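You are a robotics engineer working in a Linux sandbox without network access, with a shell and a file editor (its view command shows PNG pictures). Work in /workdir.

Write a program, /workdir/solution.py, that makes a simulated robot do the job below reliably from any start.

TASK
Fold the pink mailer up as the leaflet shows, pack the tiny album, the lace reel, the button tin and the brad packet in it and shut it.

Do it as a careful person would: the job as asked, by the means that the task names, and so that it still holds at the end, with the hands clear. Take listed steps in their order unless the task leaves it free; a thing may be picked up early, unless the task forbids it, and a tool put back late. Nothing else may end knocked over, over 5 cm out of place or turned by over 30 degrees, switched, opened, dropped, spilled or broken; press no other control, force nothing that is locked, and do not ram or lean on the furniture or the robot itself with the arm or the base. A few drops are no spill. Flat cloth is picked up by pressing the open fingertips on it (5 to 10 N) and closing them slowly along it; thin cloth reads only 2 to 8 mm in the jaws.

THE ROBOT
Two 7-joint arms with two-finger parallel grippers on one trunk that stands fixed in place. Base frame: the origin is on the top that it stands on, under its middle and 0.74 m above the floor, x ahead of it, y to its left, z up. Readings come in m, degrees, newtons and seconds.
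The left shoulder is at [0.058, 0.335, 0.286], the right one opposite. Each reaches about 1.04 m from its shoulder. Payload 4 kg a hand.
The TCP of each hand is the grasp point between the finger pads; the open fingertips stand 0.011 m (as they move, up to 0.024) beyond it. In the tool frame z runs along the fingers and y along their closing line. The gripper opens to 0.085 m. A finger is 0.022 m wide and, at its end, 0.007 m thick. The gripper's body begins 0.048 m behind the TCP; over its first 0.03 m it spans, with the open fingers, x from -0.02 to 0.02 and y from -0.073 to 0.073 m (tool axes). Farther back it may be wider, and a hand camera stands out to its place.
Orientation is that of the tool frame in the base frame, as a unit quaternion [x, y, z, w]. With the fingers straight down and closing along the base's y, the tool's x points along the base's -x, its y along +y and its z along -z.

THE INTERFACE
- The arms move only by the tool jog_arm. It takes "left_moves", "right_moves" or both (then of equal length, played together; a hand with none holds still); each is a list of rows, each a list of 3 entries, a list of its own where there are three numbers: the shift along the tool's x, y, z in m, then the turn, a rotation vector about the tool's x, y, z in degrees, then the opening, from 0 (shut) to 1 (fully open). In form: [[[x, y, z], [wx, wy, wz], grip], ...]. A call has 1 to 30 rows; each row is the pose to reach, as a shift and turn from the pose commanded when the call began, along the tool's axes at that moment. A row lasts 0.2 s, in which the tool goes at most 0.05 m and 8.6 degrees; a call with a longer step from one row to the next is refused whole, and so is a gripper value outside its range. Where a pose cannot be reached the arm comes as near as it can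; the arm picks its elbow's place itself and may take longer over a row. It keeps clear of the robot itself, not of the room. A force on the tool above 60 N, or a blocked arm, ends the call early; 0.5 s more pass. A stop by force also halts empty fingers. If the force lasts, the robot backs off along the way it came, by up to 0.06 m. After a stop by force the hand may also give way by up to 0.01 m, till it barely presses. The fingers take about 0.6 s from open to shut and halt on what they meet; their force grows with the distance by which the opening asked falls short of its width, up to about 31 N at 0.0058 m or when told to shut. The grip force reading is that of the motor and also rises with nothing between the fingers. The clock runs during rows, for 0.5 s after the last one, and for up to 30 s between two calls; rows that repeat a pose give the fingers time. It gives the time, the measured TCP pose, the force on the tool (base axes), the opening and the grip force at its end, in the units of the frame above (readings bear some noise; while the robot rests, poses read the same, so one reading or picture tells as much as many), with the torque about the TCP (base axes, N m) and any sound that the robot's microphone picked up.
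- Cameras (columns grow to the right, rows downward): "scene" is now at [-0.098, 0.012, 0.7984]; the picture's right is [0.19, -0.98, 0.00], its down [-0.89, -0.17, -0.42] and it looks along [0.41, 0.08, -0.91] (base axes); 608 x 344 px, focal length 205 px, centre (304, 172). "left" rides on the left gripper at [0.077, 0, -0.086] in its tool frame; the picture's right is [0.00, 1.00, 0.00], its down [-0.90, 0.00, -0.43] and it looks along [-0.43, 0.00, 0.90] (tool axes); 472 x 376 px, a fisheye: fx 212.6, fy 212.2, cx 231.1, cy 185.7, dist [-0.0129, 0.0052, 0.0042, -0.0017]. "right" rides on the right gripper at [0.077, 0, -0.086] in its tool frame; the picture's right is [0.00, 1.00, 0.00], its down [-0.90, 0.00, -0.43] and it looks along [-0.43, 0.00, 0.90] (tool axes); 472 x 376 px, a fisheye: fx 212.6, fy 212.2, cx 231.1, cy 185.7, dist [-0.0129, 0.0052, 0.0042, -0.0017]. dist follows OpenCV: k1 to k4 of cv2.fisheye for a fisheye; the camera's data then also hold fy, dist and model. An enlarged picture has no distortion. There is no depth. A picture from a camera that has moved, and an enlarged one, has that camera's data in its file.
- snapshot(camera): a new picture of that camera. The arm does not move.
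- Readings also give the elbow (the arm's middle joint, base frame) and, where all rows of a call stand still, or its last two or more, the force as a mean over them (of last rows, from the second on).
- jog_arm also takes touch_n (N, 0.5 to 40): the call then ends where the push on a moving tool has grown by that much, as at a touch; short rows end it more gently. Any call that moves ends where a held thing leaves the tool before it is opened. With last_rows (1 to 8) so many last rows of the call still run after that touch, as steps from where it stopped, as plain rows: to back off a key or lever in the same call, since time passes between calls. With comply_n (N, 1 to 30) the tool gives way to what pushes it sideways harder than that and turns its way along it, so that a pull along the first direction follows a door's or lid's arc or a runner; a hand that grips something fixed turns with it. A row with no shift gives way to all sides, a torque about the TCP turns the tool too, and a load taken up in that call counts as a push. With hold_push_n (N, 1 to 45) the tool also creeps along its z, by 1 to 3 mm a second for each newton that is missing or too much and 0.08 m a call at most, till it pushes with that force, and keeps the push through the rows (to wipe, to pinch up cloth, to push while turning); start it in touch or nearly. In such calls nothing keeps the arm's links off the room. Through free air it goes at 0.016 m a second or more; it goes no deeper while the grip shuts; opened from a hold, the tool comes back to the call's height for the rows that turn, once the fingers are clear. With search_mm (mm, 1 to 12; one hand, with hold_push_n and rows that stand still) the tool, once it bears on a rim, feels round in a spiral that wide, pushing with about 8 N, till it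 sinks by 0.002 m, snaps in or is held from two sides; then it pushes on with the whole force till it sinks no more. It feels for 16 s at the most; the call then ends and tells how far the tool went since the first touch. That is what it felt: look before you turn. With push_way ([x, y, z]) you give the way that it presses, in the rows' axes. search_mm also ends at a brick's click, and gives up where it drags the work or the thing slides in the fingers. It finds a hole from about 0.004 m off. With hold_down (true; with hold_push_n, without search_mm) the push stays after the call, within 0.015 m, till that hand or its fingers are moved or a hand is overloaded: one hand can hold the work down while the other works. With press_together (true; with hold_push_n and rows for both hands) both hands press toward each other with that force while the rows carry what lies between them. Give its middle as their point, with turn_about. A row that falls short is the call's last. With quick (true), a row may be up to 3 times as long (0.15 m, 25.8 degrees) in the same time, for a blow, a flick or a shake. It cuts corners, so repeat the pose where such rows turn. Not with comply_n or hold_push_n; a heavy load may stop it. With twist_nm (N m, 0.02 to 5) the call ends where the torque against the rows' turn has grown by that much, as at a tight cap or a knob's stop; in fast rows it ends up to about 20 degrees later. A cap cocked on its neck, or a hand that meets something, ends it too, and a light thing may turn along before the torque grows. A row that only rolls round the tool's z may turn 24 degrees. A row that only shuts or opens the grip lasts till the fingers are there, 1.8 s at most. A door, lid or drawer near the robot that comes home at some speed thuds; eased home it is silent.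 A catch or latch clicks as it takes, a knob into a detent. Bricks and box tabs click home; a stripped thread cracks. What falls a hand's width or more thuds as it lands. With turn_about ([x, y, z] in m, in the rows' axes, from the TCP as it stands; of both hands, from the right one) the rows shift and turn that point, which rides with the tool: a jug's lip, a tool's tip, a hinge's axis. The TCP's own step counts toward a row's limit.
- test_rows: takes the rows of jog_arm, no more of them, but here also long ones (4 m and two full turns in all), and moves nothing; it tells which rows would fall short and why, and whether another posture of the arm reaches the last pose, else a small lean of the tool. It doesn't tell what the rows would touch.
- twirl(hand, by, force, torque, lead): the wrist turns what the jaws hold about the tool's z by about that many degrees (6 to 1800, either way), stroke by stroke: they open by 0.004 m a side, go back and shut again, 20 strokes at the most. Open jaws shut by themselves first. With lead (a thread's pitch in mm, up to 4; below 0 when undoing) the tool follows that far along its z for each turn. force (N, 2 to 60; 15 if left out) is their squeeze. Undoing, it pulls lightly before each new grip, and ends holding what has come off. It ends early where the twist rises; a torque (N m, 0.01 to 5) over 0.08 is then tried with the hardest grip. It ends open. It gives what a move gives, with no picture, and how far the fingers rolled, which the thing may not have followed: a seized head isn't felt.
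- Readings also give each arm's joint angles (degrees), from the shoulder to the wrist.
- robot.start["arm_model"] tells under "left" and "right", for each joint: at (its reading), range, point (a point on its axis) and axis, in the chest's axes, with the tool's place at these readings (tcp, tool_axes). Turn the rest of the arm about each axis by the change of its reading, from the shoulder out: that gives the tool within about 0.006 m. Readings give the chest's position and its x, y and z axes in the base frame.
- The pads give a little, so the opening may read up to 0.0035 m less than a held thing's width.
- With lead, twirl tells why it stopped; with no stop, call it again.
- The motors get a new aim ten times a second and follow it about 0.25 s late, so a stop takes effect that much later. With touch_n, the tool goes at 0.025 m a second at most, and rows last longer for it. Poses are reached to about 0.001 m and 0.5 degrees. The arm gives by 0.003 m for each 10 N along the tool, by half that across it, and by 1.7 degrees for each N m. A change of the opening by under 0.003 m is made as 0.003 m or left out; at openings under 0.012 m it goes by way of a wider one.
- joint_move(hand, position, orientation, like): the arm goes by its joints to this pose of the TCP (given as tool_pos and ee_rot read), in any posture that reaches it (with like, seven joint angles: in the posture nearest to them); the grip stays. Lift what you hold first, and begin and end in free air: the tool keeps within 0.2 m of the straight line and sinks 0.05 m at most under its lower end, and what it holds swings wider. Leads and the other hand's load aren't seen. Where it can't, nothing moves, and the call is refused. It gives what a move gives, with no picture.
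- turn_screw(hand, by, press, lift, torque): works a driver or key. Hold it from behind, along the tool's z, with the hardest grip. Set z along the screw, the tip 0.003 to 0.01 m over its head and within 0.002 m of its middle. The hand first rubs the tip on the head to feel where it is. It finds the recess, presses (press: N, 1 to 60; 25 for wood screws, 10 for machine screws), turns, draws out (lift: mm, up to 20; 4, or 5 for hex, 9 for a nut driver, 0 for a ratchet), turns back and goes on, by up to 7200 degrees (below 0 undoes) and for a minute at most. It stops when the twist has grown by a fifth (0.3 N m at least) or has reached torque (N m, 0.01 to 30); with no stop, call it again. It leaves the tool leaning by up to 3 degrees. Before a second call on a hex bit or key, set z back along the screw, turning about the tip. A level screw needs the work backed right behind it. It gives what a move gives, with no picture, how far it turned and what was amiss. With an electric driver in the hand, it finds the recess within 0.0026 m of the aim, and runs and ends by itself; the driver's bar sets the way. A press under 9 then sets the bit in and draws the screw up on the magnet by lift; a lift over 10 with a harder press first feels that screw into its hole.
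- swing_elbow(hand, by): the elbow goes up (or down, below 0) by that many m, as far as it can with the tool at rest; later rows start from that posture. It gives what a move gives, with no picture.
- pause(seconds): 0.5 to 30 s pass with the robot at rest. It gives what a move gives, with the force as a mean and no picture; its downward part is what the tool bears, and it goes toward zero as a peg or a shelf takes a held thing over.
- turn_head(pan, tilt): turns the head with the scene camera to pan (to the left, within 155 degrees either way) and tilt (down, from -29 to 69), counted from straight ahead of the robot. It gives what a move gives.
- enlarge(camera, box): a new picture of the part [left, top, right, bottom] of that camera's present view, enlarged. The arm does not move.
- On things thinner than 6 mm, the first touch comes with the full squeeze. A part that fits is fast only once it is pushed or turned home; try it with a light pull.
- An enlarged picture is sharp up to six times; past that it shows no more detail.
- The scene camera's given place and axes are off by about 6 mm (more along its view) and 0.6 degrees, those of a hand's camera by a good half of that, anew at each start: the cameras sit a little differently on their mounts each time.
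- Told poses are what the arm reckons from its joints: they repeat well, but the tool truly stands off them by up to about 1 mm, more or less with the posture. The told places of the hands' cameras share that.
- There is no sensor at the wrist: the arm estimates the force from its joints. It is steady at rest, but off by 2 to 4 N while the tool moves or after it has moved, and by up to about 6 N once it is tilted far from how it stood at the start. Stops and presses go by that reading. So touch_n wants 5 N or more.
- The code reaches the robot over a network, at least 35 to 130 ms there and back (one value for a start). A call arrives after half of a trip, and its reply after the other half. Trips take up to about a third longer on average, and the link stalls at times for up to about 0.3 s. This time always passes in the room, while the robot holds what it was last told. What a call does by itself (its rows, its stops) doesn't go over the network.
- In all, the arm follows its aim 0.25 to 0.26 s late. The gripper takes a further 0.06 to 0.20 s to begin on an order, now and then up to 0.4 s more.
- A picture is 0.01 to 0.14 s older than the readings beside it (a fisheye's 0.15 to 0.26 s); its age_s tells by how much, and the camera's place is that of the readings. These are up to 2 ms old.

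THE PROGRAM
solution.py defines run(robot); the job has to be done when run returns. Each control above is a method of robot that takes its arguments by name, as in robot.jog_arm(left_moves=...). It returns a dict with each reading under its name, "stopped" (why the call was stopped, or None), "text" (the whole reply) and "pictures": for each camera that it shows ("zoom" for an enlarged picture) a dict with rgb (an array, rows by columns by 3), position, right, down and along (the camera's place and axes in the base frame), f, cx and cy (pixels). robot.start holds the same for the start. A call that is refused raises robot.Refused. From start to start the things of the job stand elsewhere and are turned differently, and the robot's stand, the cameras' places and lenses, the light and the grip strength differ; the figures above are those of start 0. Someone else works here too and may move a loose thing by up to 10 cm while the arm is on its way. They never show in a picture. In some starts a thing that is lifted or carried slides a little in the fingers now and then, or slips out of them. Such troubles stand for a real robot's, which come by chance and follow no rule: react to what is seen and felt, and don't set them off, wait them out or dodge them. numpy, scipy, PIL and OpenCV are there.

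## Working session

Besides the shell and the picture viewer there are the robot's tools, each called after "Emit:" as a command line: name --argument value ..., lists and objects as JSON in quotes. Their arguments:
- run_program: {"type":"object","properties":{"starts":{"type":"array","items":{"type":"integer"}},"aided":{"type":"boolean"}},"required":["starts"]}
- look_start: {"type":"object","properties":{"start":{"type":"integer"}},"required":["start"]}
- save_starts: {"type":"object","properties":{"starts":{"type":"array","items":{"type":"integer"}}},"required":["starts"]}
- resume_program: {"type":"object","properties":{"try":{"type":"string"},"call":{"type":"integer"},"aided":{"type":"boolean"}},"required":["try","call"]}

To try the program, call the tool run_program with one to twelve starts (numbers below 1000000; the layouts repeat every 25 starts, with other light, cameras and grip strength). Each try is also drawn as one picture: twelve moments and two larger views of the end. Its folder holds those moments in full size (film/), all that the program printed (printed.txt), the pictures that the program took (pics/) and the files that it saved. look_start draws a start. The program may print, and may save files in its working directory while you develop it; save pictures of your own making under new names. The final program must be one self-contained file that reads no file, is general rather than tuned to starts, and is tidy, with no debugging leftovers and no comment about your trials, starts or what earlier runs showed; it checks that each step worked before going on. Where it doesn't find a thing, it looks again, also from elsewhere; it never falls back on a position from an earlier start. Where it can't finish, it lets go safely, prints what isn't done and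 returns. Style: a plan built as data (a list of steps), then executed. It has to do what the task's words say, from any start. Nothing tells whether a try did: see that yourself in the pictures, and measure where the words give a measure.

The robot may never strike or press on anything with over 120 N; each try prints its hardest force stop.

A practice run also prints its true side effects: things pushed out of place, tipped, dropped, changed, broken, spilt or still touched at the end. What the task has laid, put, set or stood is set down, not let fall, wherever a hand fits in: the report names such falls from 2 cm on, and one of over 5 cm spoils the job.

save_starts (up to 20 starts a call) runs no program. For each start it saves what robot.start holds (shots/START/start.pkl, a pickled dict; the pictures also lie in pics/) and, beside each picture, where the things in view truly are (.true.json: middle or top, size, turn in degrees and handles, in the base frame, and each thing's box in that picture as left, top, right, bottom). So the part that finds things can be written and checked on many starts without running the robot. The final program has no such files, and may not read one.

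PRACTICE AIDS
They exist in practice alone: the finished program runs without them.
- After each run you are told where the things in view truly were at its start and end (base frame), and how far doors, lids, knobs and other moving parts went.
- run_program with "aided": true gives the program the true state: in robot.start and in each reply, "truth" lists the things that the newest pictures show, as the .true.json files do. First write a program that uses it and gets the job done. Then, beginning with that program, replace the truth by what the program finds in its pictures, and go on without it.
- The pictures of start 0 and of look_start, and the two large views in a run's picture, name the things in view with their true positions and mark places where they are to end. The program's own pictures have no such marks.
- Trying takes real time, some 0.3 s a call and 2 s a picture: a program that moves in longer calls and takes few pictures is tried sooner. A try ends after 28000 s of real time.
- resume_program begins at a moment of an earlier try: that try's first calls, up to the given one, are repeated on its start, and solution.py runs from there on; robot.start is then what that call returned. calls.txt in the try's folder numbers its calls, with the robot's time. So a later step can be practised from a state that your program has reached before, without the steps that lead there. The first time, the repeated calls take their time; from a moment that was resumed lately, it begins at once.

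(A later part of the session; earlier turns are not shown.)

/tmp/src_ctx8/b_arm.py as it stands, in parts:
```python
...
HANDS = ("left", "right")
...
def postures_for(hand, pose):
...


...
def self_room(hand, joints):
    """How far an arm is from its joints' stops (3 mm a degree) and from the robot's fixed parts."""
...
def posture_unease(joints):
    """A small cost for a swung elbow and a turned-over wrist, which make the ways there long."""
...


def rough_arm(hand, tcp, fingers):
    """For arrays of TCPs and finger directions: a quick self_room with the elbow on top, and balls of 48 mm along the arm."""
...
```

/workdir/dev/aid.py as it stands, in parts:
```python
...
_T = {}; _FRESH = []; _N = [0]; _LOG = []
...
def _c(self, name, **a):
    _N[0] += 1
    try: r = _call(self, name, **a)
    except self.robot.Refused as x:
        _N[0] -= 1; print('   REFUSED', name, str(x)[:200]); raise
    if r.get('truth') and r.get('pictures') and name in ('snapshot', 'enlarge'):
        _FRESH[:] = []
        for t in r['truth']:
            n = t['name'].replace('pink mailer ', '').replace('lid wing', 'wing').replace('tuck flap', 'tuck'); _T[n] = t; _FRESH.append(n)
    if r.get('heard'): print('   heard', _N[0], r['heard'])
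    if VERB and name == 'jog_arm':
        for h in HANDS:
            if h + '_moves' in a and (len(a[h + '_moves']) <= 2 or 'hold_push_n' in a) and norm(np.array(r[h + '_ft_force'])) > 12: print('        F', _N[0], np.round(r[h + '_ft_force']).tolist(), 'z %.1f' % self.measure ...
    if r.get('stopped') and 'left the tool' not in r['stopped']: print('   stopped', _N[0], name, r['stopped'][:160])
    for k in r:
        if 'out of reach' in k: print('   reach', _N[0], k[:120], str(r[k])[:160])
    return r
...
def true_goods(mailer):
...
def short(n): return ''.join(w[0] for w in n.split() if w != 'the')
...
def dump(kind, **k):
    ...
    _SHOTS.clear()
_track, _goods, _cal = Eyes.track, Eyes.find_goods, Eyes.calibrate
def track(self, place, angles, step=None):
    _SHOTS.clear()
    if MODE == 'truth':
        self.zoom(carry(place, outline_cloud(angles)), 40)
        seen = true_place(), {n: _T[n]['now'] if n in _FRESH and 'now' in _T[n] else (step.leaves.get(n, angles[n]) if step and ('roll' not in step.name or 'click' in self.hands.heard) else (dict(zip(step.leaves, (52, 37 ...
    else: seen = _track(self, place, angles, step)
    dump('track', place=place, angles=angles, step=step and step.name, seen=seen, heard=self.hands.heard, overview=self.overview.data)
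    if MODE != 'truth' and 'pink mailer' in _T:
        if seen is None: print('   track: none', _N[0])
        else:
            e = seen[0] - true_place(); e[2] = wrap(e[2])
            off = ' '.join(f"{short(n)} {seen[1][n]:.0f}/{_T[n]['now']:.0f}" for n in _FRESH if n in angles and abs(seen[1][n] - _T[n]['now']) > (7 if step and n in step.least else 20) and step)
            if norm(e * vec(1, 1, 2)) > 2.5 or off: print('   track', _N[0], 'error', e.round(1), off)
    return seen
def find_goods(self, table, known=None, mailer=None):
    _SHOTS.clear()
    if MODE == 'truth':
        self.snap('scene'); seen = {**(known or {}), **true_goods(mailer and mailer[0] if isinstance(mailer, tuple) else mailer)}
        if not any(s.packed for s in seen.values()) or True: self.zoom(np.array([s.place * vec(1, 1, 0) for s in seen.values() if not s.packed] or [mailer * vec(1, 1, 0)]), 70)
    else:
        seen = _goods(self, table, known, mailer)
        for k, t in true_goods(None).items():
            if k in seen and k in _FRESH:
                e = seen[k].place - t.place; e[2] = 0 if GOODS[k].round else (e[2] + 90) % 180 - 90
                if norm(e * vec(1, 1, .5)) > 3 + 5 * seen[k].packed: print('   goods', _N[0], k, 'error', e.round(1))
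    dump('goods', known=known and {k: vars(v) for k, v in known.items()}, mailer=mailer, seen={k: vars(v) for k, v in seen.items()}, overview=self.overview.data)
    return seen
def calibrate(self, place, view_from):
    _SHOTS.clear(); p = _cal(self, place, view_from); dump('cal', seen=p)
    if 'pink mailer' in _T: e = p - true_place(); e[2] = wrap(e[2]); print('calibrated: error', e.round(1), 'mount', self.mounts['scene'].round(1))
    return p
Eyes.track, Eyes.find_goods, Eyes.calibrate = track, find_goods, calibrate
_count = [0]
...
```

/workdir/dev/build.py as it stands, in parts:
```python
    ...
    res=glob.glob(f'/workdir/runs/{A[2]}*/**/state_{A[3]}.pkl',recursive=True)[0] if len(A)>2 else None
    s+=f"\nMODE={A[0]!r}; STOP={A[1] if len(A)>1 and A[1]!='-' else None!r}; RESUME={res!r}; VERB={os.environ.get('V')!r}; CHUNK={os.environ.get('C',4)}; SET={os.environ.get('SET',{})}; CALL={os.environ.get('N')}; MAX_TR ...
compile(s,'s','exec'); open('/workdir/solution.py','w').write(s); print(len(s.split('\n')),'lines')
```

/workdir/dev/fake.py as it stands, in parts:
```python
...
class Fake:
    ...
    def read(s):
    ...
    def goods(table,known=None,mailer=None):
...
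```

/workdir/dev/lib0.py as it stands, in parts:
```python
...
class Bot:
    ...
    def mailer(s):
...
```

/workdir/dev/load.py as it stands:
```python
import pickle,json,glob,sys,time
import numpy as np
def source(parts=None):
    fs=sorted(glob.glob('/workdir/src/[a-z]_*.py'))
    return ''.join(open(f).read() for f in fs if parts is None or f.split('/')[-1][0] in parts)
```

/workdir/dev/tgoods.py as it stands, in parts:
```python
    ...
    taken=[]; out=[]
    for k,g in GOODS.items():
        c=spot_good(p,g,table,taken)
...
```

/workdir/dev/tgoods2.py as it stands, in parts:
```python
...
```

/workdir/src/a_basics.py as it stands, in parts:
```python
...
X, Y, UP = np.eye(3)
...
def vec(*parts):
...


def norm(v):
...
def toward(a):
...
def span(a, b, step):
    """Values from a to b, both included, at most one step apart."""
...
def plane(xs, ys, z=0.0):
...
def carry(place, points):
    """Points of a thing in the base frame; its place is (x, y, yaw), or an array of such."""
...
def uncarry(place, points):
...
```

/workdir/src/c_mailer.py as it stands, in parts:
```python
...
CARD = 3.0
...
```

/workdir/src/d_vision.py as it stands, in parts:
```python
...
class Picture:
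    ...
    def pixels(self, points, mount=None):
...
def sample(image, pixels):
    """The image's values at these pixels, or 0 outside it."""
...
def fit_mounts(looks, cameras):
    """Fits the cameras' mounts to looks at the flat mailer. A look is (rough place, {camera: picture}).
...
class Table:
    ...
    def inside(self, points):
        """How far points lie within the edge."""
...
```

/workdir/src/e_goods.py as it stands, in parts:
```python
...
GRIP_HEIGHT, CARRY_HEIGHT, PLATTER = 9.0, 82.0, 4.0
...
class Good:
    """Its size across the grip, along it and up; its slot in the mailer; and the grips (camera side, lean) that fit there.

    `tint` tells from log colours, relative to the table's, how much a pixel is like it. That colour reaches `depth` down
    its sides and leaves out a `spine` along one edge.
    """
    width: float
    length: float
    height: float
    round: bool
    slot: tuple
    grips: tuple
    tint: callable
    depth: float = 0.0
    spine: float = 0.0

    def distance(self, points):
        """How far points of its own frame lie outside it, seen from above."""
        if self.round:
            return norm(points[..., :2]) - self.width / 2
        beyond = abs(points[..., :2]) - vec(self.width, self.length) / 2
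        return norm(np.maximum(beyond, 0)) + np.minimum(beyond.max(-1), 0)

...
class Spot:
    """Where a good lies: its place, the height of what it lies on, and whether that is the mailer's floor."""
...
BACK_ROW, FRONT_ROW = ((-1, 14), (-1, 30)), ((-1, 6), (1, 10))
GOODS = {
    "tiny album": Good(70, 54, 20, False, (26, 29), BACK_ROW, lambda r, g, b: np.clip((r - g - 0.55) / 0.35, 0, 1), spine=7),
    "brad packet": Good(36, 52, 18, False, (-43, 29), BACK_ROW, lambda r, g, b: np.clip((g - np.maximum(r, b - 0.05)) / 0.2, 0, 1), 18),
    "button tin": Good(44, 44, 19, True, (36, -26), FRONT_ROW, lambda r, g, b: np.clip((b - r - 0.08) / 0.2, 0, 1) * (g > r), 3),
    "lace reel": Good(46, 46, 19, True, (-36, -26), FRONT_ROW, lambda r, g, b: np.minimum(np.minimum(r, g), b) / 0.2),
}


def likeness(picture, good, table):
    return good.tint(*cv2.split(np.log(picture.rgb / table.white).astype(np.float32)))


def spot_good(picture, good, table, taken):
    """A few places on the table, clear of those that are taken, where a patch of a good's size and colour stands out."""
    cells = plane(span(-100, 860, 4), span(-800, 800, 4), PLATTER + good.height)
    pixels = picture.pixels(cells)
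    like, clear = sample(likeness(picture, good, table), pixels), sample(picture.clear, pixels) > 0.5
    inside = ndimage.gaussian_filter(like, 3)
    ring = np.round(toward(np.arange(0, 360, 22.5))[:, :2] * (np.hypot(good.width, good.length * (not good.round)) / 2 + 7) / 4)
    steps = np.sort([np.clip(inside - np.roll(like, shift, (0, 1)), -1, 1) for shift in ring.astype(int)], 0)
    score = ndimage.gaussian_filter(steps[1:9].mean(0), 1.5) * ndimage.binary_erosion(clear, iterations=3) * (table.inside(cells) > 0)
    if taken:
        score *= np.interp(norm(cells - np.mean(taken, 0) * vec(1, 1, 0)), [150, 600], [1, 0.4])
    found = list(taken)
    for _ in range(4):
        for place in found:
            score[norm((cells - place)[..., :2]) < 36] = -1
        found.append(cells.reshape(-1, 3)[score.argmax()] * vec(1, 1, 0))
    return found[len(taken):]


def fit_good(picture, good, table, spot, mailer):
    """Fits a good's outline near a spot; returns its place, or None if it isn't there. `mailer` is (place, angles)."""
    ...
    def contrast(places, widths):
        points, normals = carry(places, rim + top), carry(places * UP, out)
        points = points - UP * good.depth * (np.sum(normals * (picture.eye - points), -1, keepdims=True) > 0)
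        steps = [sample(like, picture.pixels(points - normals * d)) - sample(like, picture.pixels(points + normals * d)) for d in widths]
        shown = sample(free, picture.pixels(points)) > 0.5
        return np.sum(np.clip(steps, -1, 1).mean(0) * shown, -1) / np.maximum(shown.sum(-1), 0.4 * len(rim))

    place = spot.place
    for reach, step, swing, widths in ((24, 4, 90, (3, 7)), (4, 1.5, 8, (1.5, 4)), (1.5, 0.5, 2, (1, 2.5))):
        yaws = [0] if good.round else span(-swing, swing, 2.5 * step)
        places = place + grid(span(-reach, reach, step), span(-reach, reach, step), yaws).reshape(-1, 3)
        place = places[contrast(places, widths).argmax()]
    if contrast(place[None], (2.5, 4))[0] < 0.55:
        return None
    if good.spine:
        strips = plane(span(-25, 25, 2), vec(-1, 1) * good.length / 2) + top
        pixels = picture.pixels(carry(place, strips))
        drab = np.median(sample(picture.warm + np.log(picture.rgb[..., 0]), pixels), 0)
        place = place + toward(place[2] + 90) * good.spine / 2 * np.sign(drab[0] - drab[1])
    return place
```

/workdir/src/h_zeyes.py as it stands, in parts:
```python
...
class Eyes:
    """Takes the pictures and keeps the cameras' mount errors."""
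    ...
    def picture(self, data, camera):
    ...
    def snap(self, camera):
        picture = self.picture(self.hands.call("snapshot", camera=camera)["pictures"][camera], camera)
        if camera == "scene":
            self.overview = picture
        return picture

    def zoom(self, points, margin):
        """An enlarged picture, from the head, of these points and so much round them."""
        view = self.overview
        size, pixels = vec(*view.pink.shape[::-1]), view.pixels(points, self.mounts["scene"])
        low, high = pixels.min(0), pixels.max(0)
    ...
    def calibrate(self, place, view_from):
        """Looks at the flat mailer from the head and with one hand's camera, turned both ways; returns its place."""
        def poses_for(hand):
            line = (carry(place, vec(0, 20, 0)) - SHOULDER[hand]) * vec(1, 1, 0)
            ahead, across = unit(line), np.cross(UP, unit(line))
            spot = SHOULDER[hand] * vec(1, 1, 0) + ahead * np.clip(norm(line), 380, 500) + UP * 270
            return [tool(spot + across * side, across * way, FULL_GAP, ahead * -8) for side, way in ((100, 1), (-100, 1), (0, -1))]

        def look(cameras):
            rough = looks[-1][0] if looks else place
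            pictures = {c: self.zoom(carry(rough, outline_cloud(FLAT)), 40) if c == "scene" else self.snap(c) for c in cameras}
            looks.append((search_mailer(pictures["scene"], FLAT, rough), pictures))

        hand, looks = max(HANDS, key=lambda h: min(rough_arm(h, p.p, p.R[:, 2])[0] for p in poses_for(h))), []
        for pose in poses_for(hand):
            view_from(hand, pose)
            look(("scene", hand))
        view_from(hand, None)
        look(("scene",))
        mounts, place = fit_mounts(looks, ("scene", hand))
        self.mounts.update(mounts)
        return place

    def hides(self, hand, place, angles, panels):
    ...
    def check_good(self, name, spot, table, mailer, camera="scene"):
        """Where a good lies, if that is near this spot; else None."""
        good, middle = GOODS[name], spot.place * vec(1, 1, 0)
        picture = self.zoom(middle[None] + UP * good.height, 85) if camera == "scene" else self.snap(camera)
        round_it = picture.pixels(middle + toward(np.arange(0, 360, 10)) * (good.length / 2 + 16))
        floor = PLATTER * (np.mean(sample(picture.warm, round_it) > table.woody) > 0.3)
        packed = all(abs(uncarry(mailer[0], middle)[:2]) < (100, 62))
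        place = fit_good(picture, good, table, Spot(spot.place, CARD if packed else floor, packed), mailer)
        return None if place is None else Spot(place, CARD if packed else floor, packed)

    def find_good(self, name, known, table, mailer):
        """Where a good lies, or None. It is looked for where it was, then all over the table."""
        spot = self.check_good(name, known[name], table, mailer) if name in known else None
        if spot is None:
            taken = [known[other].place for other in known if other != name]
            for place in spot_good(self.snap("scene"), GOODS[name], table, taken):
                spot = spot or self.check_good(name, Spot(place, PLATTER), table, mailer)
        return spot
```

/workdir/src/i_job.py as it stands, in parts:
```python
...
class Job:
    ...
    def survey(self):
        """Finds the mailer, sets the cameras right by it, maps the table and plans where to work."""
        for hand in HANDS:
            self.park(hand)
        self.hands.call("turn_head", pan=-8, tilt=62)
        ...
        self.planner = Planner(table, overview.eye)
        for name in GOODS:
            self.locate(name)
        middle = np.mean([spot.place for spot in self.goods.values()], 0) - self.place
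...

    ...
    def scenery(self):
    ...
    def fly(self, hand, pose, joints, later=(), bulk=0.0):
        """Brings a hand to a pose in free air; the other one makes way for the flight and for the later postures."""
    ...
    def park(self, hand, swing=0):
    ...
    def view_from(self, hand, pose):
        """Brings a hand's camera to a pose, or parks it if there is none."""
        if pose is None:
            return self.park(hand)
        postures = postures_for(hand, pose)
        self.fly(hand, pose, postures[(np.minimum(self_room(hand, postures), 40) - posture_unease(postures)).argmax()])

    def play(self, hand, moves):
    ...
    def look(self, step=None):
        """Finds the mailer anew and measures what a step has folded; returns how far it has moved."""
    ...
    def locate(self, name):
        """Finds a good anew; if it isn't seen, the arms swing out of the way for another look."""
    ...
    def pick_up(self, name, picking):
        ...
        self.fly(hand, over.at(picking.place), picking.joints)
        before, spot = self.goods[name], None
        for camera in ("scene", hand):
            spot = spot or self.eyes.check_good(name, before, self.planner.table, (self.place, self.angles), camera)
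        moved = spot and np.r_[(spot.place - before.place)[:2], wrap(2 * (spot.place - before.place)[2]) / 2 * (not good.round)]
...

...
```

View /workdir/pics/s.png

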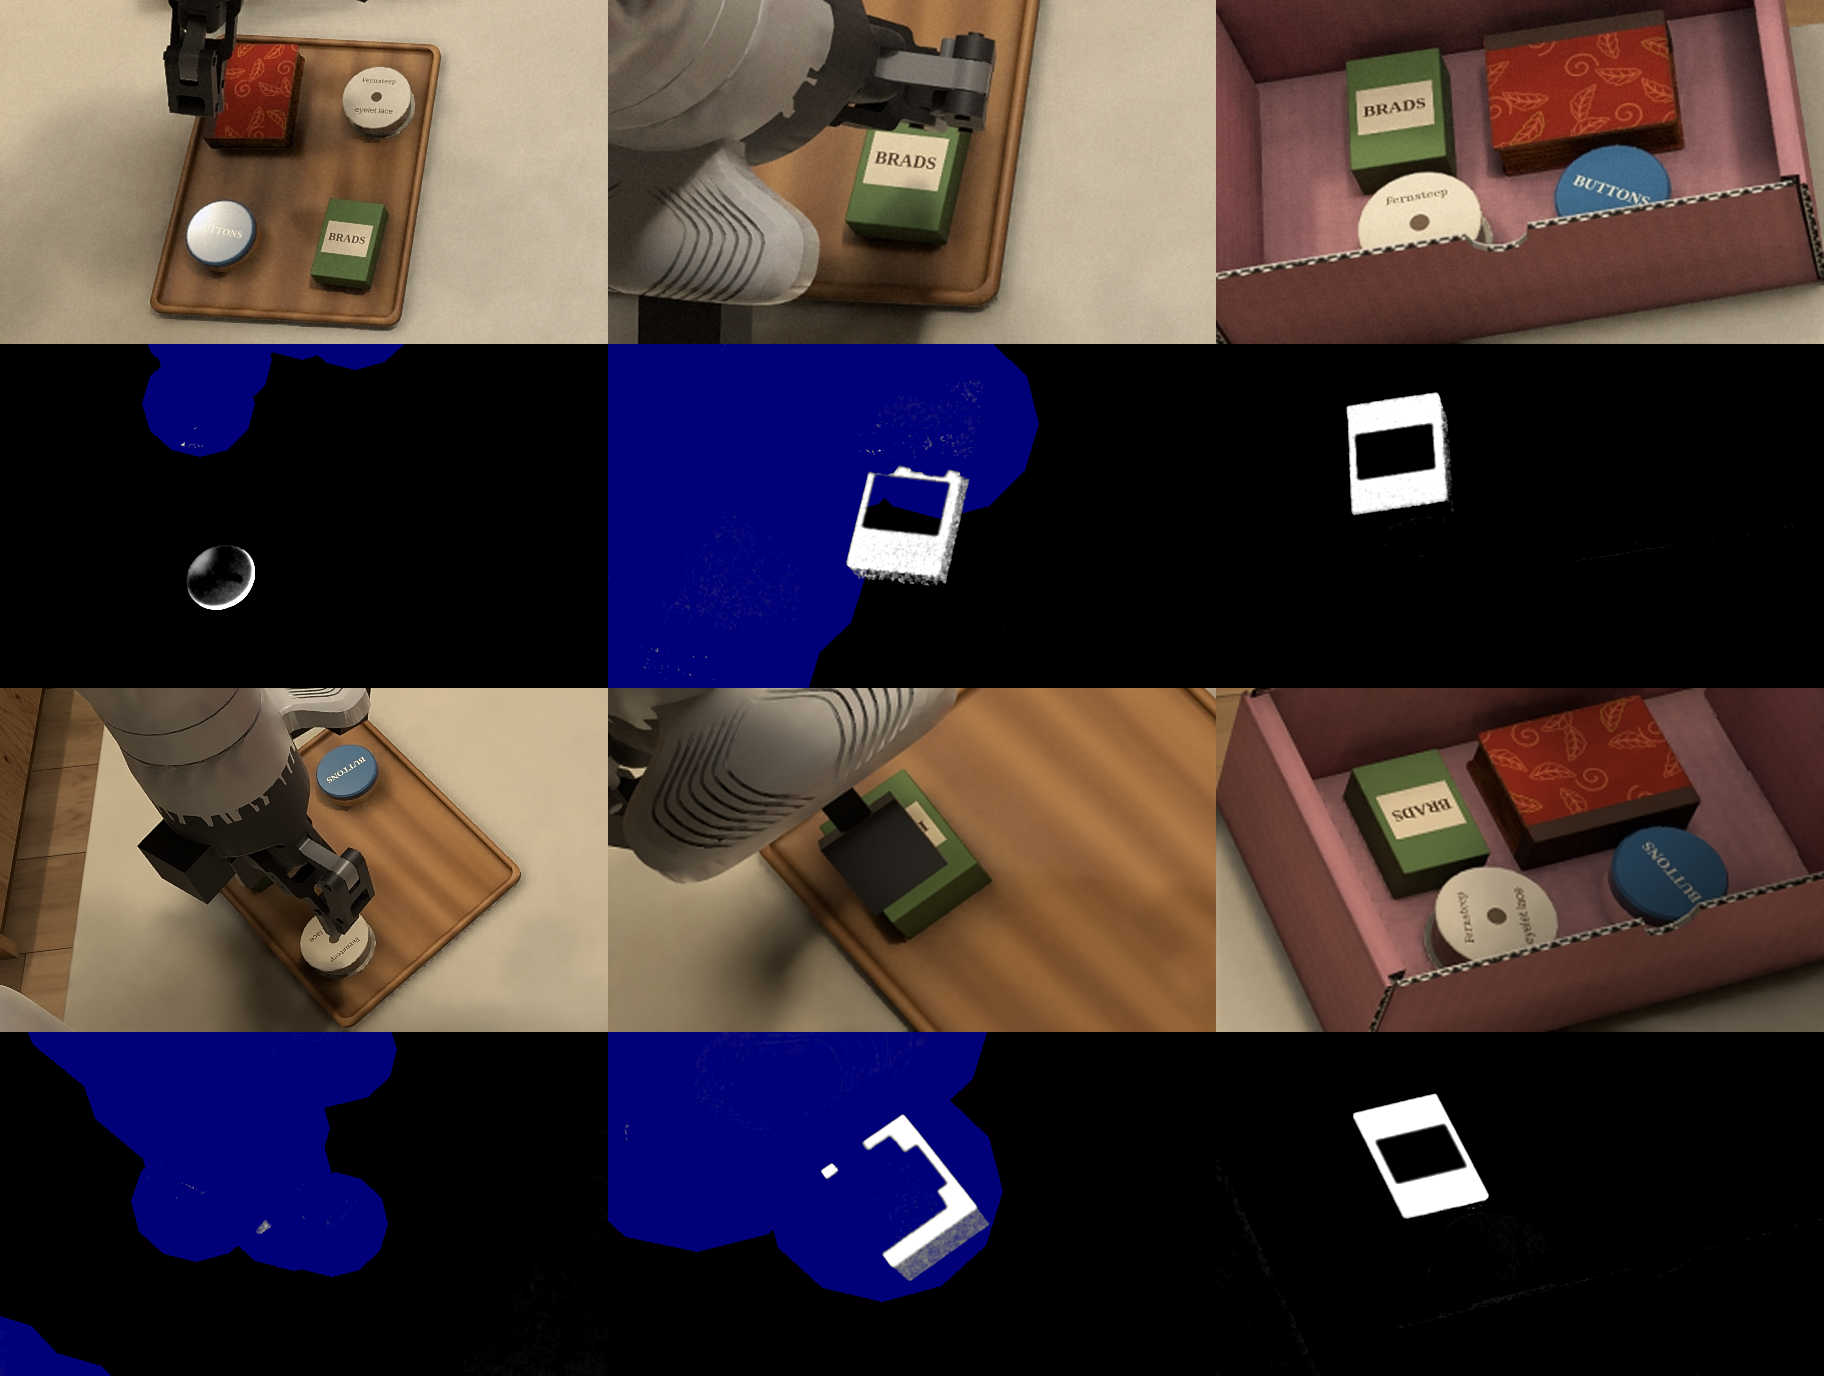

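```bash
cd /workdir; python3 - <<'E'
p='/workdir/src/e_goods.py'; s=open(p).read()
s=s.replace('''    `tint` tells from log colours, relative to the table's, how much a pixel is like it. That colour reaches `depth` down
    its sides and leaves out a `spine` along one edge.
''','''    `tint` tells from log colours, relative to the table's, how much a pixel is like its top, without the `spine` if it has one.
''').replace("    depth: float = 0.0\n","")
a=s.index('GOODS = {'); b=s.index('def likeness')
s=s[:a]+'''GOODS = {
    "tiny album": Good(70, 54, 20, False, (26, 29), BACK_ROW, lambda r, g, b: np.clip((r - g - 0.55) / 0.35, 0, 1), spine=7),
    "lace reel": Good(46, 46, 19, True, (-36, -26), FRONT_ROW, lambda r, g, b: np.minimum(r, b) / 0.15),
    "button tin": Good(44, 44, 19, True, (36, -26), FRONT_ROW, lambda r, g, b: np.clip((b - r) / 0.15, -1, 2)),
    "brad packet": Good(36, 52, 18, False, (-43, 29), BACK_ROW,
                        lambda r, g, b: np.clip((g - np.maximum(r, b) + 0.05) / 0.2, 0, 1) * np.exp(g + 1.7)),
}


'''+s[b:]
s=s.replace('''        points = points - UP * good.depth * (np.sum(normals * (picture.eye - points), -1, keepdims=True) > 0)
''','')
s=s.replace("steps[1:9].mean(0), 1.5) *","steps[1:9].mean(0) + np.clip(inside, 0, 2) / 6, 1.5) *")
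s=s.replace('''    score = ndimage.gaussian_filter(steps[1:9].mean(0) + np.clip(inside, 0, 2) / 6, 1.5) * ndimage.binary_erosion(clear, iterations=3) * (table.inside(cells) > 0)
''','''    score = ndimage.gaussian_filter(steps[1:9].mean(0) + np.clip(inside, 0, 2) / 6, 1.5)
    score *= ndimage.binary_erosion(clear, iterations=3) & (table.inside(cells) > 0)
''')
a=s.index('        strips = plane'); b=s.index('    return place\n')
s=s[:a]+'''        strips = picture.pixels(carry(place, plane(span(-25, 25, 2), vec(-1, 1) * good.length / 2) + top))
        red, blue = (np.log(np.median(sample(picture.rgb[..., k], strips), 0) / table.white[k] + 0.01) for k in (0, 2))
        unlike = abs(blue - red + 0.12) + 0.6 * abs(red + 1)
        place = place + toward(place[2] + 90) * good.spine / 2 * np.sign(unlike[0] - unlike[1])
'''+s[b:]
s=s.replace('''def likeness(''','''PLAINEST_FIRST = ("tiny album", "brad packet", "button tin", "lace reel")


def likeness(''').replace('''}


PLAINEST''','''}
PLAINEST''')
open(p,'w').write(s)
p='/workdir/src/h_zeyes.py'; s=open(p).read()
a=s.index('        round_it ='); b=s.index('    def find_good(')
s=s[:a]+'''        if camera == "scene":
            round_it = picture.pixels(middle + toward(np.arange(0, 360, 10)) * (good.length / 2 + 16))
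            packed = all(abs(uncarry(mailer[0], middle)[:2]) < (100, 62))
            spot = Spot(spot.place, CARD if packed else PLATTER * (np.mean(sample(picture.warm, round_it) > table.woody) > 0.3), packed)
        place = fit_good(picture, good, table, spot, mailer)
        return None if place is None else Spot(place, spot.floor, spot.packed)

'''+s[b:]
s=s.replace('''from the head and with one hand's camera, turned both ways;''','''from the head and with the hands' cameras, turned both ways;''')
s=s.replace('''        hand, looks = max(HANDS, key=lambda h: min(rough_arm(h, p.p, p.R[:, 2])[0] for p in poses_for(h))), []
        for pose in poses_for(hand):
            view_from(hand, pose)
            look(("scene", hand))
        view_from(hand, None)
        look(("scene",))
        mounts, place = fit_mounts(looks, ("scene", hand))
        self.mounts.update(mounts)
        return place
''','''        looks = []
        for hand in HANDS:
            for pose in poses_for(hand):
                if view_from(hand, pose):
                    look(("scene", hand))
            view_from(hand, None)
        look(("scene",))
        self.mounts, place = fit_mounts(looks, list(self.mounts))
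        return place
''')
open(p,'w').write(s)
p='/workdir/src/i_job.py'; s=open(p).read()
s=s.replace('''        for name in GOODS:
            self.locate(name)''','''        for name in PLAINEST_FIRST:
            self.locate(name)''')
s=s.replace('''        """Brings a hand's camera to a pose, or parks it if there is none."""
        if pose is None:
            return self.park(hand)
        postures = postures_for(hand, pose)
        self.fly(hand, pose, postures[(np.minimum(self_room(hand, postures), 40) - posture_unease(postures)).argmax()])
''','''        """Brings a hand's camera to a pose and tells whether it could; parks the hand if there is none."""
        if pose is None:
            return self.park(hand)
        postures = postures_for(hand, pose)
        rooms = np.minimum(self_room(hand, postures), 40)
        best = (rooms - posture_unease(postures)).argmax()
        return rooms[best] > 10 and self.hands.fly(hand, pose, postures[best], self.scenery())
''')
s=s.replace('''        before, spot = self.goods[name], None
        for camera in ("scene", hand):
''','''        before, spot = self.goods[name], None
        for camera in (hand, "scene"):
''')
open(p,'w').write(s)
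p='/workdir/dev/tgoods.py'; s=open(p).read()
s=s.replace("for k,g in GOODS.items():","for k,g in ((k,GOODS[k]) for k in PLAINEST_FIRST):")
open(p,'w').write(s)
E
python3 dev/tgoods.py | grep -v "#0.*#0.*#0.*#0"; python3 dev/tgoods2.py 078_start20,078_start13 | cut -c1-150; cat dev/fake.py | head -80; cat dev/dryall.sh
```

```text
start20 18 ta [0.9, 1.6, 1.5] f4 lr [-0.8, 1.3, 0.0] f4 bt [-1.0, 0.8, 0.0] f4 bp [-1.3, 1.2, -0.3] f4
start20 231 ta [1.1, 1.8, 0.9] f4 lr [-0.7, 0.9, 0.0] f4 bt [-1.1, 0.7, 0.0] f4 bp [-0.6, 1.0, -0.4] f4
start20 245 lr [-0.4, 0.8, 0.0] f4 bt [-1.0, 1.0, 0.0] f4 bp [-1.0, 0.9, -1.2] f4
start20 249 lr [-0.5, 0.9, 0.0] f4 bt [-1.0, 1.3, 0.0] f4 bp [-1.2, 1.2, 0.2] f4
start20 264 bt [-1.0, 1.6, 0.0] f4 bp [-1.1, 0.3, 0.6] f4
start20 268 bt [-0.9, 0.4, 0.0] f4 bp [-1.3, 0.9, 0.9] f4
start20 282 bp [-1.0, 0.8, -0.4] f4
start20 285 bp [-6.4, 6.7, 85.9] f4
start20 300 ta [0.5, 2.2, 0.9] f3 lr [-0.9, 1.1, 0.0] f3 bt [0.7, 0.4, 0.0] f3 bp [-0.4, 1.2, 0.5] f3
start13 18 ta [-0.9, 0.8, -0.0] f4 lr [-1.2, 0.4, 0.0] f4 bt [-1.3, -0.5, 0.0] f4 bp [-0.7, 0.5, -0.6] f4
start13 223 ta [-5.8, 6.3, 0.6] f4 lr [-1.3, 0.8, 0.0] f4 bt [-0.9, 1.1, 0.0] f4 bp [-0.4, 1.0, -0.6] f4
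start13 239 lr [-1.4, 0.3, 0.0] f4 bt [-1.2, -0.7, 0.0] f4 bp [-0.9, 0.7, -0.7] f4
start13 243 lr [-1.5, 0.6, 0.0] f4 bt [-2.0, -1.6, 0.0] f4 bp NONE p0
start13 258 bt [-1.4, -0.3, 0.0] f4 bp [-0.7, 0.5, -0.7] f4
start13 262 bt [-0.7, -0.9, 0.0] f4 bp [-0.1, 1.0, 0.1] f4
start13 277 bp [-0.6, 0.7, -1.3] f4
start13 281 bp NONE p0
start13 297 ta [1.0, -2.2, -0.4] f3 lr [-1.4, -2.8, 0.0] f3 bt [-0.7, -1.0, 0.0] f3 bp [-1.5, -2.5, 0.0] f3
0.03620553016662598
# dry run on the arm model: python3 dev/fake.py starts...
exec(open('/workdir/dev/load.py').read()); exec(source())
class Fake:
    class Refused(Exception): pass
    def __init__(s,st):
        s.q={h:np.array(st[h+'_joint angles']) for h in HANDS}; s.w={h:85. for h in HANDS}; s.t=0; s.f={h:0 for h in HANDS}; s.start=s.read(); s.want=3; s.n=0
    def read(s):
        r={'stopped':None,'time_s':s.t}
        for h in HANDS:
            p,_,R=chain(h,s.q[h]); r[h+'_tool_pos']=p[7]/1000; r[h+'_ee_rot']=Rotation.from_matrix(R).as_quat(); r[h+'_width']=s.w[h]/1000; r[h+'_joint angles']=s.q[h]; r[h+'_ft_force']=[0,0,s.f[h]]
        return r
    def check(s,h,track,tag):
        o=OTHER[h]; a=self_room(h,track).min(); b=gaps(arm_balls(h,track),ARM_RADII,arm_balls(o,s.q[o]),ARM_RADII).min()
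        c=99
        if tag=='fly' and JOB.place is not None: c=(cKDTree(JOB.scenery()).query(arm_balls(h,track))[0]-ARM_RADII).min()
        if min(a,b+15,c-3)<0: print('   !!',tag,h,'self %.0f other %.0f box %.0f'%(a,b,c),track[-1].round())
    def jog_arm(s,left_moves=None,right_moves=None,**k):
        h,m=('left',left_moves) if left_moves else ('right',right_moves)
        p,_,R=chain(h,s.q[h]); rows=[Pose(p[7]+R@np.array(a)*1000,R@Rotation.from_rotvec(np.radians(b)).as_matrix(),g) for a,b,g in m]
        tr=follow(h,s.q[h][None],rows+rows[-1:])[0]; s.check(h,tr,'jog'); s.q[h]=tr[-1]; s.w[h]=max(m[-1][2]*85,s.want); s.t+=.2*len(m)+.6; s.f[h]=k.get('hold_push_n',0)
        return s.read()
    def joint_move(s,hand,position,orientation,like):
        q=follow(hand,np.array([like]),[Pose(np.array(position)*1000,Rotation.from_quat(orientation).as_matrix(),0)]*2)[0,-1]
        s.check(hand,s.q[hand]+(q-s.q[hand])*np.linspace(0,1,30)[:,None],'fly'); s.t+=1+abs(q-s.q[hand]).max()/50; s.q[hand]=q; s.n+=1; return s.read()
    def pause(s,seconds): s.t+=seconds; return s.read()
    def turn_head(s,**k): return s.read()
def dry(n):
    global JOB
    st=pickle.load(open(f'/workdir/shots/{n}/start.pkl','rb')); T={}
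    for c in ('left','right','scene'): T.update({t['name']:t for t in json.load(open(f'/workdir/shots/{n}/pics/000_{c}.true.json'))['things']})
    pl=lambda t: vec(t['centre'][0]*1000,t['centre'][1]*1000,t['yaw'])
    rob=Fake(st); JOB=job=Job(rob); e=job.eyes; P0=pl(T['pink mailer'])
    pic=e.picture(st['pictures']['scene'],'scene'); g=search_mailer(pic,FLAT,P0)
    pic.mount=fit_mounts([(g,{'scene':pic})],['scene'])[0]['scene']
    from scipy.optimize import least_squares
    pts=outline_cloud(FLAT); g=fit_mounts([(g,{'scene':pic})],['scene'])[1]; want=pic.pixels(carry(g,pts))
    pic.mount=least_squares(lambda m:(pic.pixels(carry(P0,pts),m)-want).ravel(),pic.mount).x; e.overview=pic
    e.snap=lambda c:pic; e.find_blank=lambda:P0; e.zoom=lambda *a:pic
    globals()['search_mailer_']=search_mailer
    def cal(place,view_from):
        globals()['search_mailer']=lambda *a:P0; globals()['fit_mounts_']=fit_mounts; globals()['fit_mounts']=lambda *a:({},P0)
        r=Eyes.calibrate(e,place,view_from); globals()['search_mailer']=search_mailer_; globals()['fit_mounts']=fit_mounts_; return r
    e.calibrate=cal
    e.track=lambda place,angles,step=None,anywhere=False:(place,{**angles,**(step.leaves if step else {})})
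    def goods(table,known=None,mailer=None):
        if known is None: return {k:Spot(pl(T[k])+UP*(90 if k=='tiny album' else 0),4) for k in GOODS}
        return {k:Spot(v.place,v.floor,v.floor==CARD) for k,v in known.items()}
    e.find_goods=goods
    log=[]
    def wrapf(name,f):
        o=getattr(job,name)
        def g(*a,**k): f(*a); return o(*a,**k)
        setattr(job,name,g)
    def d(pinch,path): rob.want=3; log.append(f'\n  DRAG {pinch[0][0]}{pinch[1]}/{pinch[2]} n{len(path)} room {min(job.planner.lying_room(job.planner.between(a,b,8),job.angles).min() for a,b in zip(path,path[1:])):.0f} -> {path[-1].round().astype(int).tolist()}')
    wrapf('drag',d); wrapf('fold',lambda s,c,a: log.append(f"{''.join(w[0] for w in s.name.split() if w!='the')}:{c.hand[0].upper()}{c.room:.0f}"))
    def pk(s): rob.want=GOODS[s.good].width; a,b=job.choose_grips(s); log.append(f'{s.good.split()[1]}:{a.hand[0].upper()}{a.room:.0f}/{b.room:.0f}')
    wrapf('pack',pk)
    t0=time.time(); t1=t0
    try: job.survey(); t1=time.time(); job.work(); job.finish()
    except (GiveUp,Hitch) as x: log.append('FAIL '+str(x))
    print(n,P0.round().astype(int).tolist(),'edge',round(job.planner.table.offset) if job.planner else None,f'cpu {t1-t0:.0f}+{time.time()-t1:.0f} sim {rob.t:.0f} flights {rob.n}',' '.join(log),flush=True)
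for n in sys.argv[1:]: dry(int(n))
export OMP_NUM_THREADS=1 OPENBLAS_NUM_THREADS=1
python3 dev/fake.py 0 1 2 3 4 5 6 7 8 9 10 11 > /tmp/f1.txt 2>&1 &
python3 dev/fake.py 12 13 14 15 16 17 18 19 20 21 22 24 > /tmp/f2.txt 2>&1; wait
cat /tmp/f1.txt /tmp/f2.txt | python3 -c "
import sys,re
t=sys.stdin.read().replace('\n  DRAG',' |')
bad=[]
for l in t.split('\n'):
    if '!!' in l: m=re.findall(r'(?:self|other|box) (-?\d+)',l); bad.append(l.split()[1][0]+l.split()[2][0]+'/'.join(m)); continue
    l=re.sub(r' \w+:[LR](2\d|[3-9]\d|1\d\d)(/(2\d|[3-9]\d|1\d\d))?(?= |$)','.',l).replace(', ',',').replace(' -> ','>').replace(' room ',' r')
    print(l,'!!' if bad else '',' '.join(bad[:4])); bad=[]
"
```

```bash
cd /workdir; python3 - <<'E'
p='/workdir/dev/fake.py'; s=open(p).read()
s=s.replace("lambda *a:({},P0)","lambda *a:(e.mounts,P0)")
a=s.index('    def goods(table'); b=s.index('    log=[]')
s=s[:a]+'''    e.find_good=lambda k,known,table,mailer: known.get(k) or Spot(pl(T[k])+UP*(90 if k=='tiny album' else 0),4)
    e.check_good=lambda k,spot,*a: spot
'''+s[b:]
open(p,'w').write(s)
p='/workdir/dev/aid.py'; s=open(p).read()
s=s.replace("Eyes.track, Eyes.find_goods, Eyes.calibrate","Eyes.track, Eyes.check_good, Eyes.calibrate")
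a=s.index('def find_goods'); b=s.index('def calibrate')
s=s[:a]+'''def check_good(self, k, spot, table, mailer, camera='scene'):
    seen = _goods(self, k, spot, table, mailer, camera); t = true_goods(None).get(k)
    if seen is None: print('   good', _N[0], k, camera, 'not seen')
    elif t and k in _FRESH:
        e = seen.place - t.place; e[2] = 0 if GOODS[k].round else (e[2] + 90) % 180 - 90
        if norm(e * vec(1, 1, .5)) > (3 if camera != 'scene' else 6): print('   good', _N[0], k, camera, 'error', e.round(1))
    dump('good', name=k, spot=vars(spot), mailer=mailer, camera=camera, seen=seen and vars(seen), white=table.white, woody=table.woody)
    return seen
'''+s[b:]
s=s.replace("= track, find_goods, calibrate","= track, check_good, calibrate")
s=s.replace("if norm(e * vec(1, 1, 2)) > 2.5 or off:","if norm(e * vec(1, 1, 2)) > 4 or off:")
s=s.replace("    dump('track', place=place,","    if len(_SHOTS) > 1: print('   track', _N[0], 'took', len(_SHOTS), 'pictures')\n    dump('track', place=place,")
s=s.replace("off = ' '.join(f\"{short(n)} {seen[1][n]:.0f}/{_T[n]['now']:.0f}\" for n in _FRESH if n in angles and","off = ' '.join(f\"{short(n)} {seen[1][n]:.0f}/{_T[n]['now']:.0f}\" for n in _FRESH if n in angles and 'now' in _T[n] and")
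s=s.replace("    if r.get('heard'): print('   heard', _N[0], r['heard'])","    if r.get('heard'): print('   heard', _N[0], str(r['heard'])[:50])")
open(p,'w').write(s)
E
grep -n "heard" -r runs/078_start20/printed.txt | head -3; time bash dev/dryall.sh
```

```text
18:   heard 155 click, click
30:   heard 220 click, click
0 [312,-195,128] edge 492 cpu 10+16 sim 620 flights 100 hfwu:L9.  | r-1/0 n2 r27>[403,-279,-90].....  | r-1/0 n2 r53>[423,-259,-70]..  | r1/0 n2 r18>[422,-19,-100].........  | r1/0 n2 r52>[422,21,-80]..  
1 [270,-137,56] edge 442 cpu 7+16 sim 660 flights 114..  | l1/0 n3 r20>[352,-160,-90]....  | r-1/0 n2 r55>[372,-100,-50].. hliwu:L9  | r1/0 n2 r51>[372,-100,-100]. hriwu:R15  | r1/0 n2 r50>[372,40,-90]......  | l1/0 n2 r52>[372,-260,-90]..  | l1/0 n2 r53>[372,-260,-130].  
2 [346,-187,83] edge 492 cpu 9+14 sim 621 flights 106..  | r-1/0 n3 r40>[383,-180,-90]....  | r-1/0 n4 r21>[422,20,-100]. frfei:R12. rlsi:L12........  | r-1/0 n2 r25>[423,-120,-80]..  
3 [372,-248,125] edge 542 cpu 10+13 sim 539 flights 81 hfwu:R9.  | r-1/0 n2 r25>[452,-58,-90]..... frfei:R16... rrsi:R13....... sl:R19  
4 [289,-185,80] edge 443 cpu 7+14 sim 614 flights 99..  | r-1/0 n5 r14>[352,-221,-90]....  | l1/-22 n2 r40>[371,-401,-80]... rlsi:L3. rrsi:R6  | r1/22 n2 r50>[372,-261,-80].......  | l1/0 n3 r53>[372,-261,-130]. !! fl43/126/-1 jl4/-42/99 fl106/31/-8 fl48/42/1
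5 [250,-165,53] edge 442 cpu 8+16 sim 661 flights 116..  | l1/0 n2 r27>[352,-160,-90]....  | r-1/0 n2 r55>[372,-100,-50].. hliwu:L9  | r1/0 n2 r51>[372,-100,-100]. hriwu:R15  | r1/0 n2 r50>[372,40,-90]......  | l1/0 n3 r52>[372,-260,-90]..  | l1/0 n2 r53>[372,-260,-130].  
6 [204,-138,143] edge 442 cpu 8+14 sim 606 flights 95..  | r-1/0 n2 r27>[354,-134,-89]....  | r1/0 n3 r51>[379,-394,-79]... rlsi:L10. rrsi:R7 album:R13/60  | l1/-22 n2 r50>[377,-294,-109].....  | r-1/0 n2 r25>[370,106,-79].. !! fl30/131/-1 jl10/-37/99 fl108/31/-8 fl47/49/2
7 [244,-297,88] edge 442 cpu 7+15 sim 643 flights 113 hfwu:R9.  | r1/22 n2 r46>[333,-439,-90]..... frfei:R13.  | r1/22 n2 r71>[353,-399,-100]..  | r1/22 n2 r25>[233,-459,-80] rrsi:R12  | r1/22 n2 r38>[372,-239,-80]. reel:R19/51.....  | l1/0 n2 r53>[372,-219,-120]. !! fl-7/-13/61 jl-7/-13/99 fl5/44/2
8 [255,-185,75] edge 493 cpu 9+13 sim 583 flights 91..  | r1/0 n7 r20>[404,-259,-90].....  | r1/0 n2 r52>[424,-379,-80].... rrsi:R13... packet:R16/141...  | r1/0 n2 r53>[424,-279,-120].  
9 [273,-261,69] edge 440 cpu 7+14 sim 644 flights 114..  | r1/0 n2 r27>[350,-440,-90]..... frfei:R18.  | r1/22 n2 r51>[370,-400,-100]..  | r1/22 n2 r25>[370,-40,-40].....  | l1/0 n2 r25>[370,-240,-80]...  | l1/0 n2 r53>[370,-220,-120]. !! fl-6/-9/61 jl-6/-9/99 fr133/171/-9 fr133/171/-9
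10 [200,-165,-176] edge 442 cpu 7+15 sim 616 flights 102. ffw:L10  | l1/-22 n3 r18>[354,-358,-90].....  | r1/22 n2 r52>[374,-398,-80].. rlsi:L4. rrsi:R6  | r1/22 n2 r50>[374,-278,-90].......  | r-1/22 n2 r53>[373,-258,-130]. !! fl31/53/-3 jl7/-40/99 fl107/31/-7 fl48/43/1
11 [169,-81,37] edge 342 cpu 5+16 sim 655 flights 101. ffw:R13  | l1/0 n2 r25>[319,-36,-105]...  | r-1/0 n4 r21>[404,49,-135].  | r-1/0 n3 r28>[503,120,-125]...  | r-1/0 n2 r27>[390,7,-135]. hriwu:L1  | r-1/0 n2 r40>[432,106,-95].........  
12 [299,-174,65] edge 492 cpu 9+13 sim 600 flights 97..  | r1/0 n5 r15>[401,-282,-90].....  | r-1/0 n2 r52>[420,-383,-80].... rrsi:R15... packet:R15/106...  | r1/0 n2 r54>[419,-543,-80].  
13 [298,-162,100] edge 494 cpu 9+14 sim 630 flights 102..  | r-1/0 n2 r40>[383,-164,-91]....  | r1/0 n2 r51>[421,-384,-91].....  | r-1/0 n2 r50>[424,-24,-101].......  | r-1/0 n2 r39>[425,36,-81]..  
14 [213,-74,62] edge 340 cpu 5+13 sim 653 flights 108..  | l1/0 n3 r22>[332,-23,-105]...  | r-1/0 n4 r15>[403,48,-135].  | r-1/0 n2 r28>[488,104,-115]...  | r-1/0 n3 r22>[432,76,-125]..  | r-1/0 n2 r30>[432,104,-95].........  
15 [322,-129,98] edge 541 cpu 10+14 sim 605 flights 95..  | r-1/0 n2 r14>[432,-158,-90].....  | r1/0 n2 r30>[472,-318,-80]............  | r1/0 n2 r53>[472,-298,-110].  
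16 [317,-195,88] edge 442 cpu 7+14 sim 644 flights 111..  | r1/22 n2 r15>[330,-442,-90]..... frfei:R13.  | r1/22 n2 r51>[370,-402,-100]..  | r1/22 n2 r32>[372,-62,-40].....  | l1/0 n2 r32>[371,-242,-80]...  | l1/0 n2 r53>[371,-222,-120]. !! fl-9/-14/61 jl-9/-15/99 fl101/288/-15 fl101/288/-15
17 [257,-251,97] edge 441 cpu 7+17 sim 666 flights 113..  | r-1/0 n2 r27>[351,-200,-90]....  | r-1/0 n2 r34>[371,100,-90]...  | r-1/0 n4 r40>[371,-40,-90]..  | r-1/0 n2 r40>[371,260,-90]........  | r-1/0 n2 r40>[371,260,-50].  
18 [254,-181,-27] edge 392 cpu 5+2 sim 30 flights 10 FAIL no place was found from which to hook the front wall up  
19 [214,-178,79] edge 442 cpu 7+15 sim 595 flights 92 hfwu:R9.  | l-1/0 n3 r28>[352,-179,-100].. flbei:L17 flfei:L17  | l1/-22 n2 r30>[373,-399,-80]... rlsi:L4. rrsi:R6  | l1/-22 n2 r50>[373,-279,-90].......  | r-1/22 n2 r53>[372,-259,-130]. !! fl46/127/-1 jl6/-41/99 fl106/31/-7 fl48/43/1
20 [360,-261,118] edge 542 cpu 10+14 sim 576 flights 83 hfwu:R9.  | r-1/0 n2 r27>[453,-159,-90]..... frfei:R5...  | l1/0 n3 r25>[471,221,-80].........  
21 [358,-247,144] edge 539 cpu 10+13 sim 583 flights 93..  | r-1/0 n2 r47>[432,-256,-89].....  | r1/0 n2 r52>[472,-315,-79]............  | r1/0 n2 r53>[472,-295,-109].  
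22 [245,-171,112] edge 442 cpu 7+15 sim 608 flights 92 hfwu:R9.  | r-1/0 n2 r27>[353,-178,-90]....  | l1/-22 n2 r50>[375,-397,-80]... rlsi:L6. rrsi:R6  | l1/-22 n2 r50>[374,-257,-90].......  | l1/0 n2 r53>[374,-257,-130]. !! fl46/128/-1 jl7/-40/99 fl107/31/-7 fl48/44/0
24 [205,-105,106] edge 444 cpu 7+18 sim 668 flights 115 hfwu:R7.  | r-1/0 n2 r20>[354,-120,-90]....  | r1/0 n2 r35>[374,-120,-50].. hliwu:L19  | r1/0 n2 r41>[374,-120,-100]. hriwu:R18  | r1/0 n2 r30>[374,20,-90] rrsi:R19.....  | r1/0 n2 r30>[374,-120,-100].  | r1/0 n2 r32>[194,80,-20]. sl:R10 !! fr-36/65/10 fr-35/-77/30
  
real	4m31.546s
user	8m12.532s
sys	0m31.347s
```

```bash
cd /workdir; T=3 python3 dev/build.py vision
```

```text
2006 lines
```

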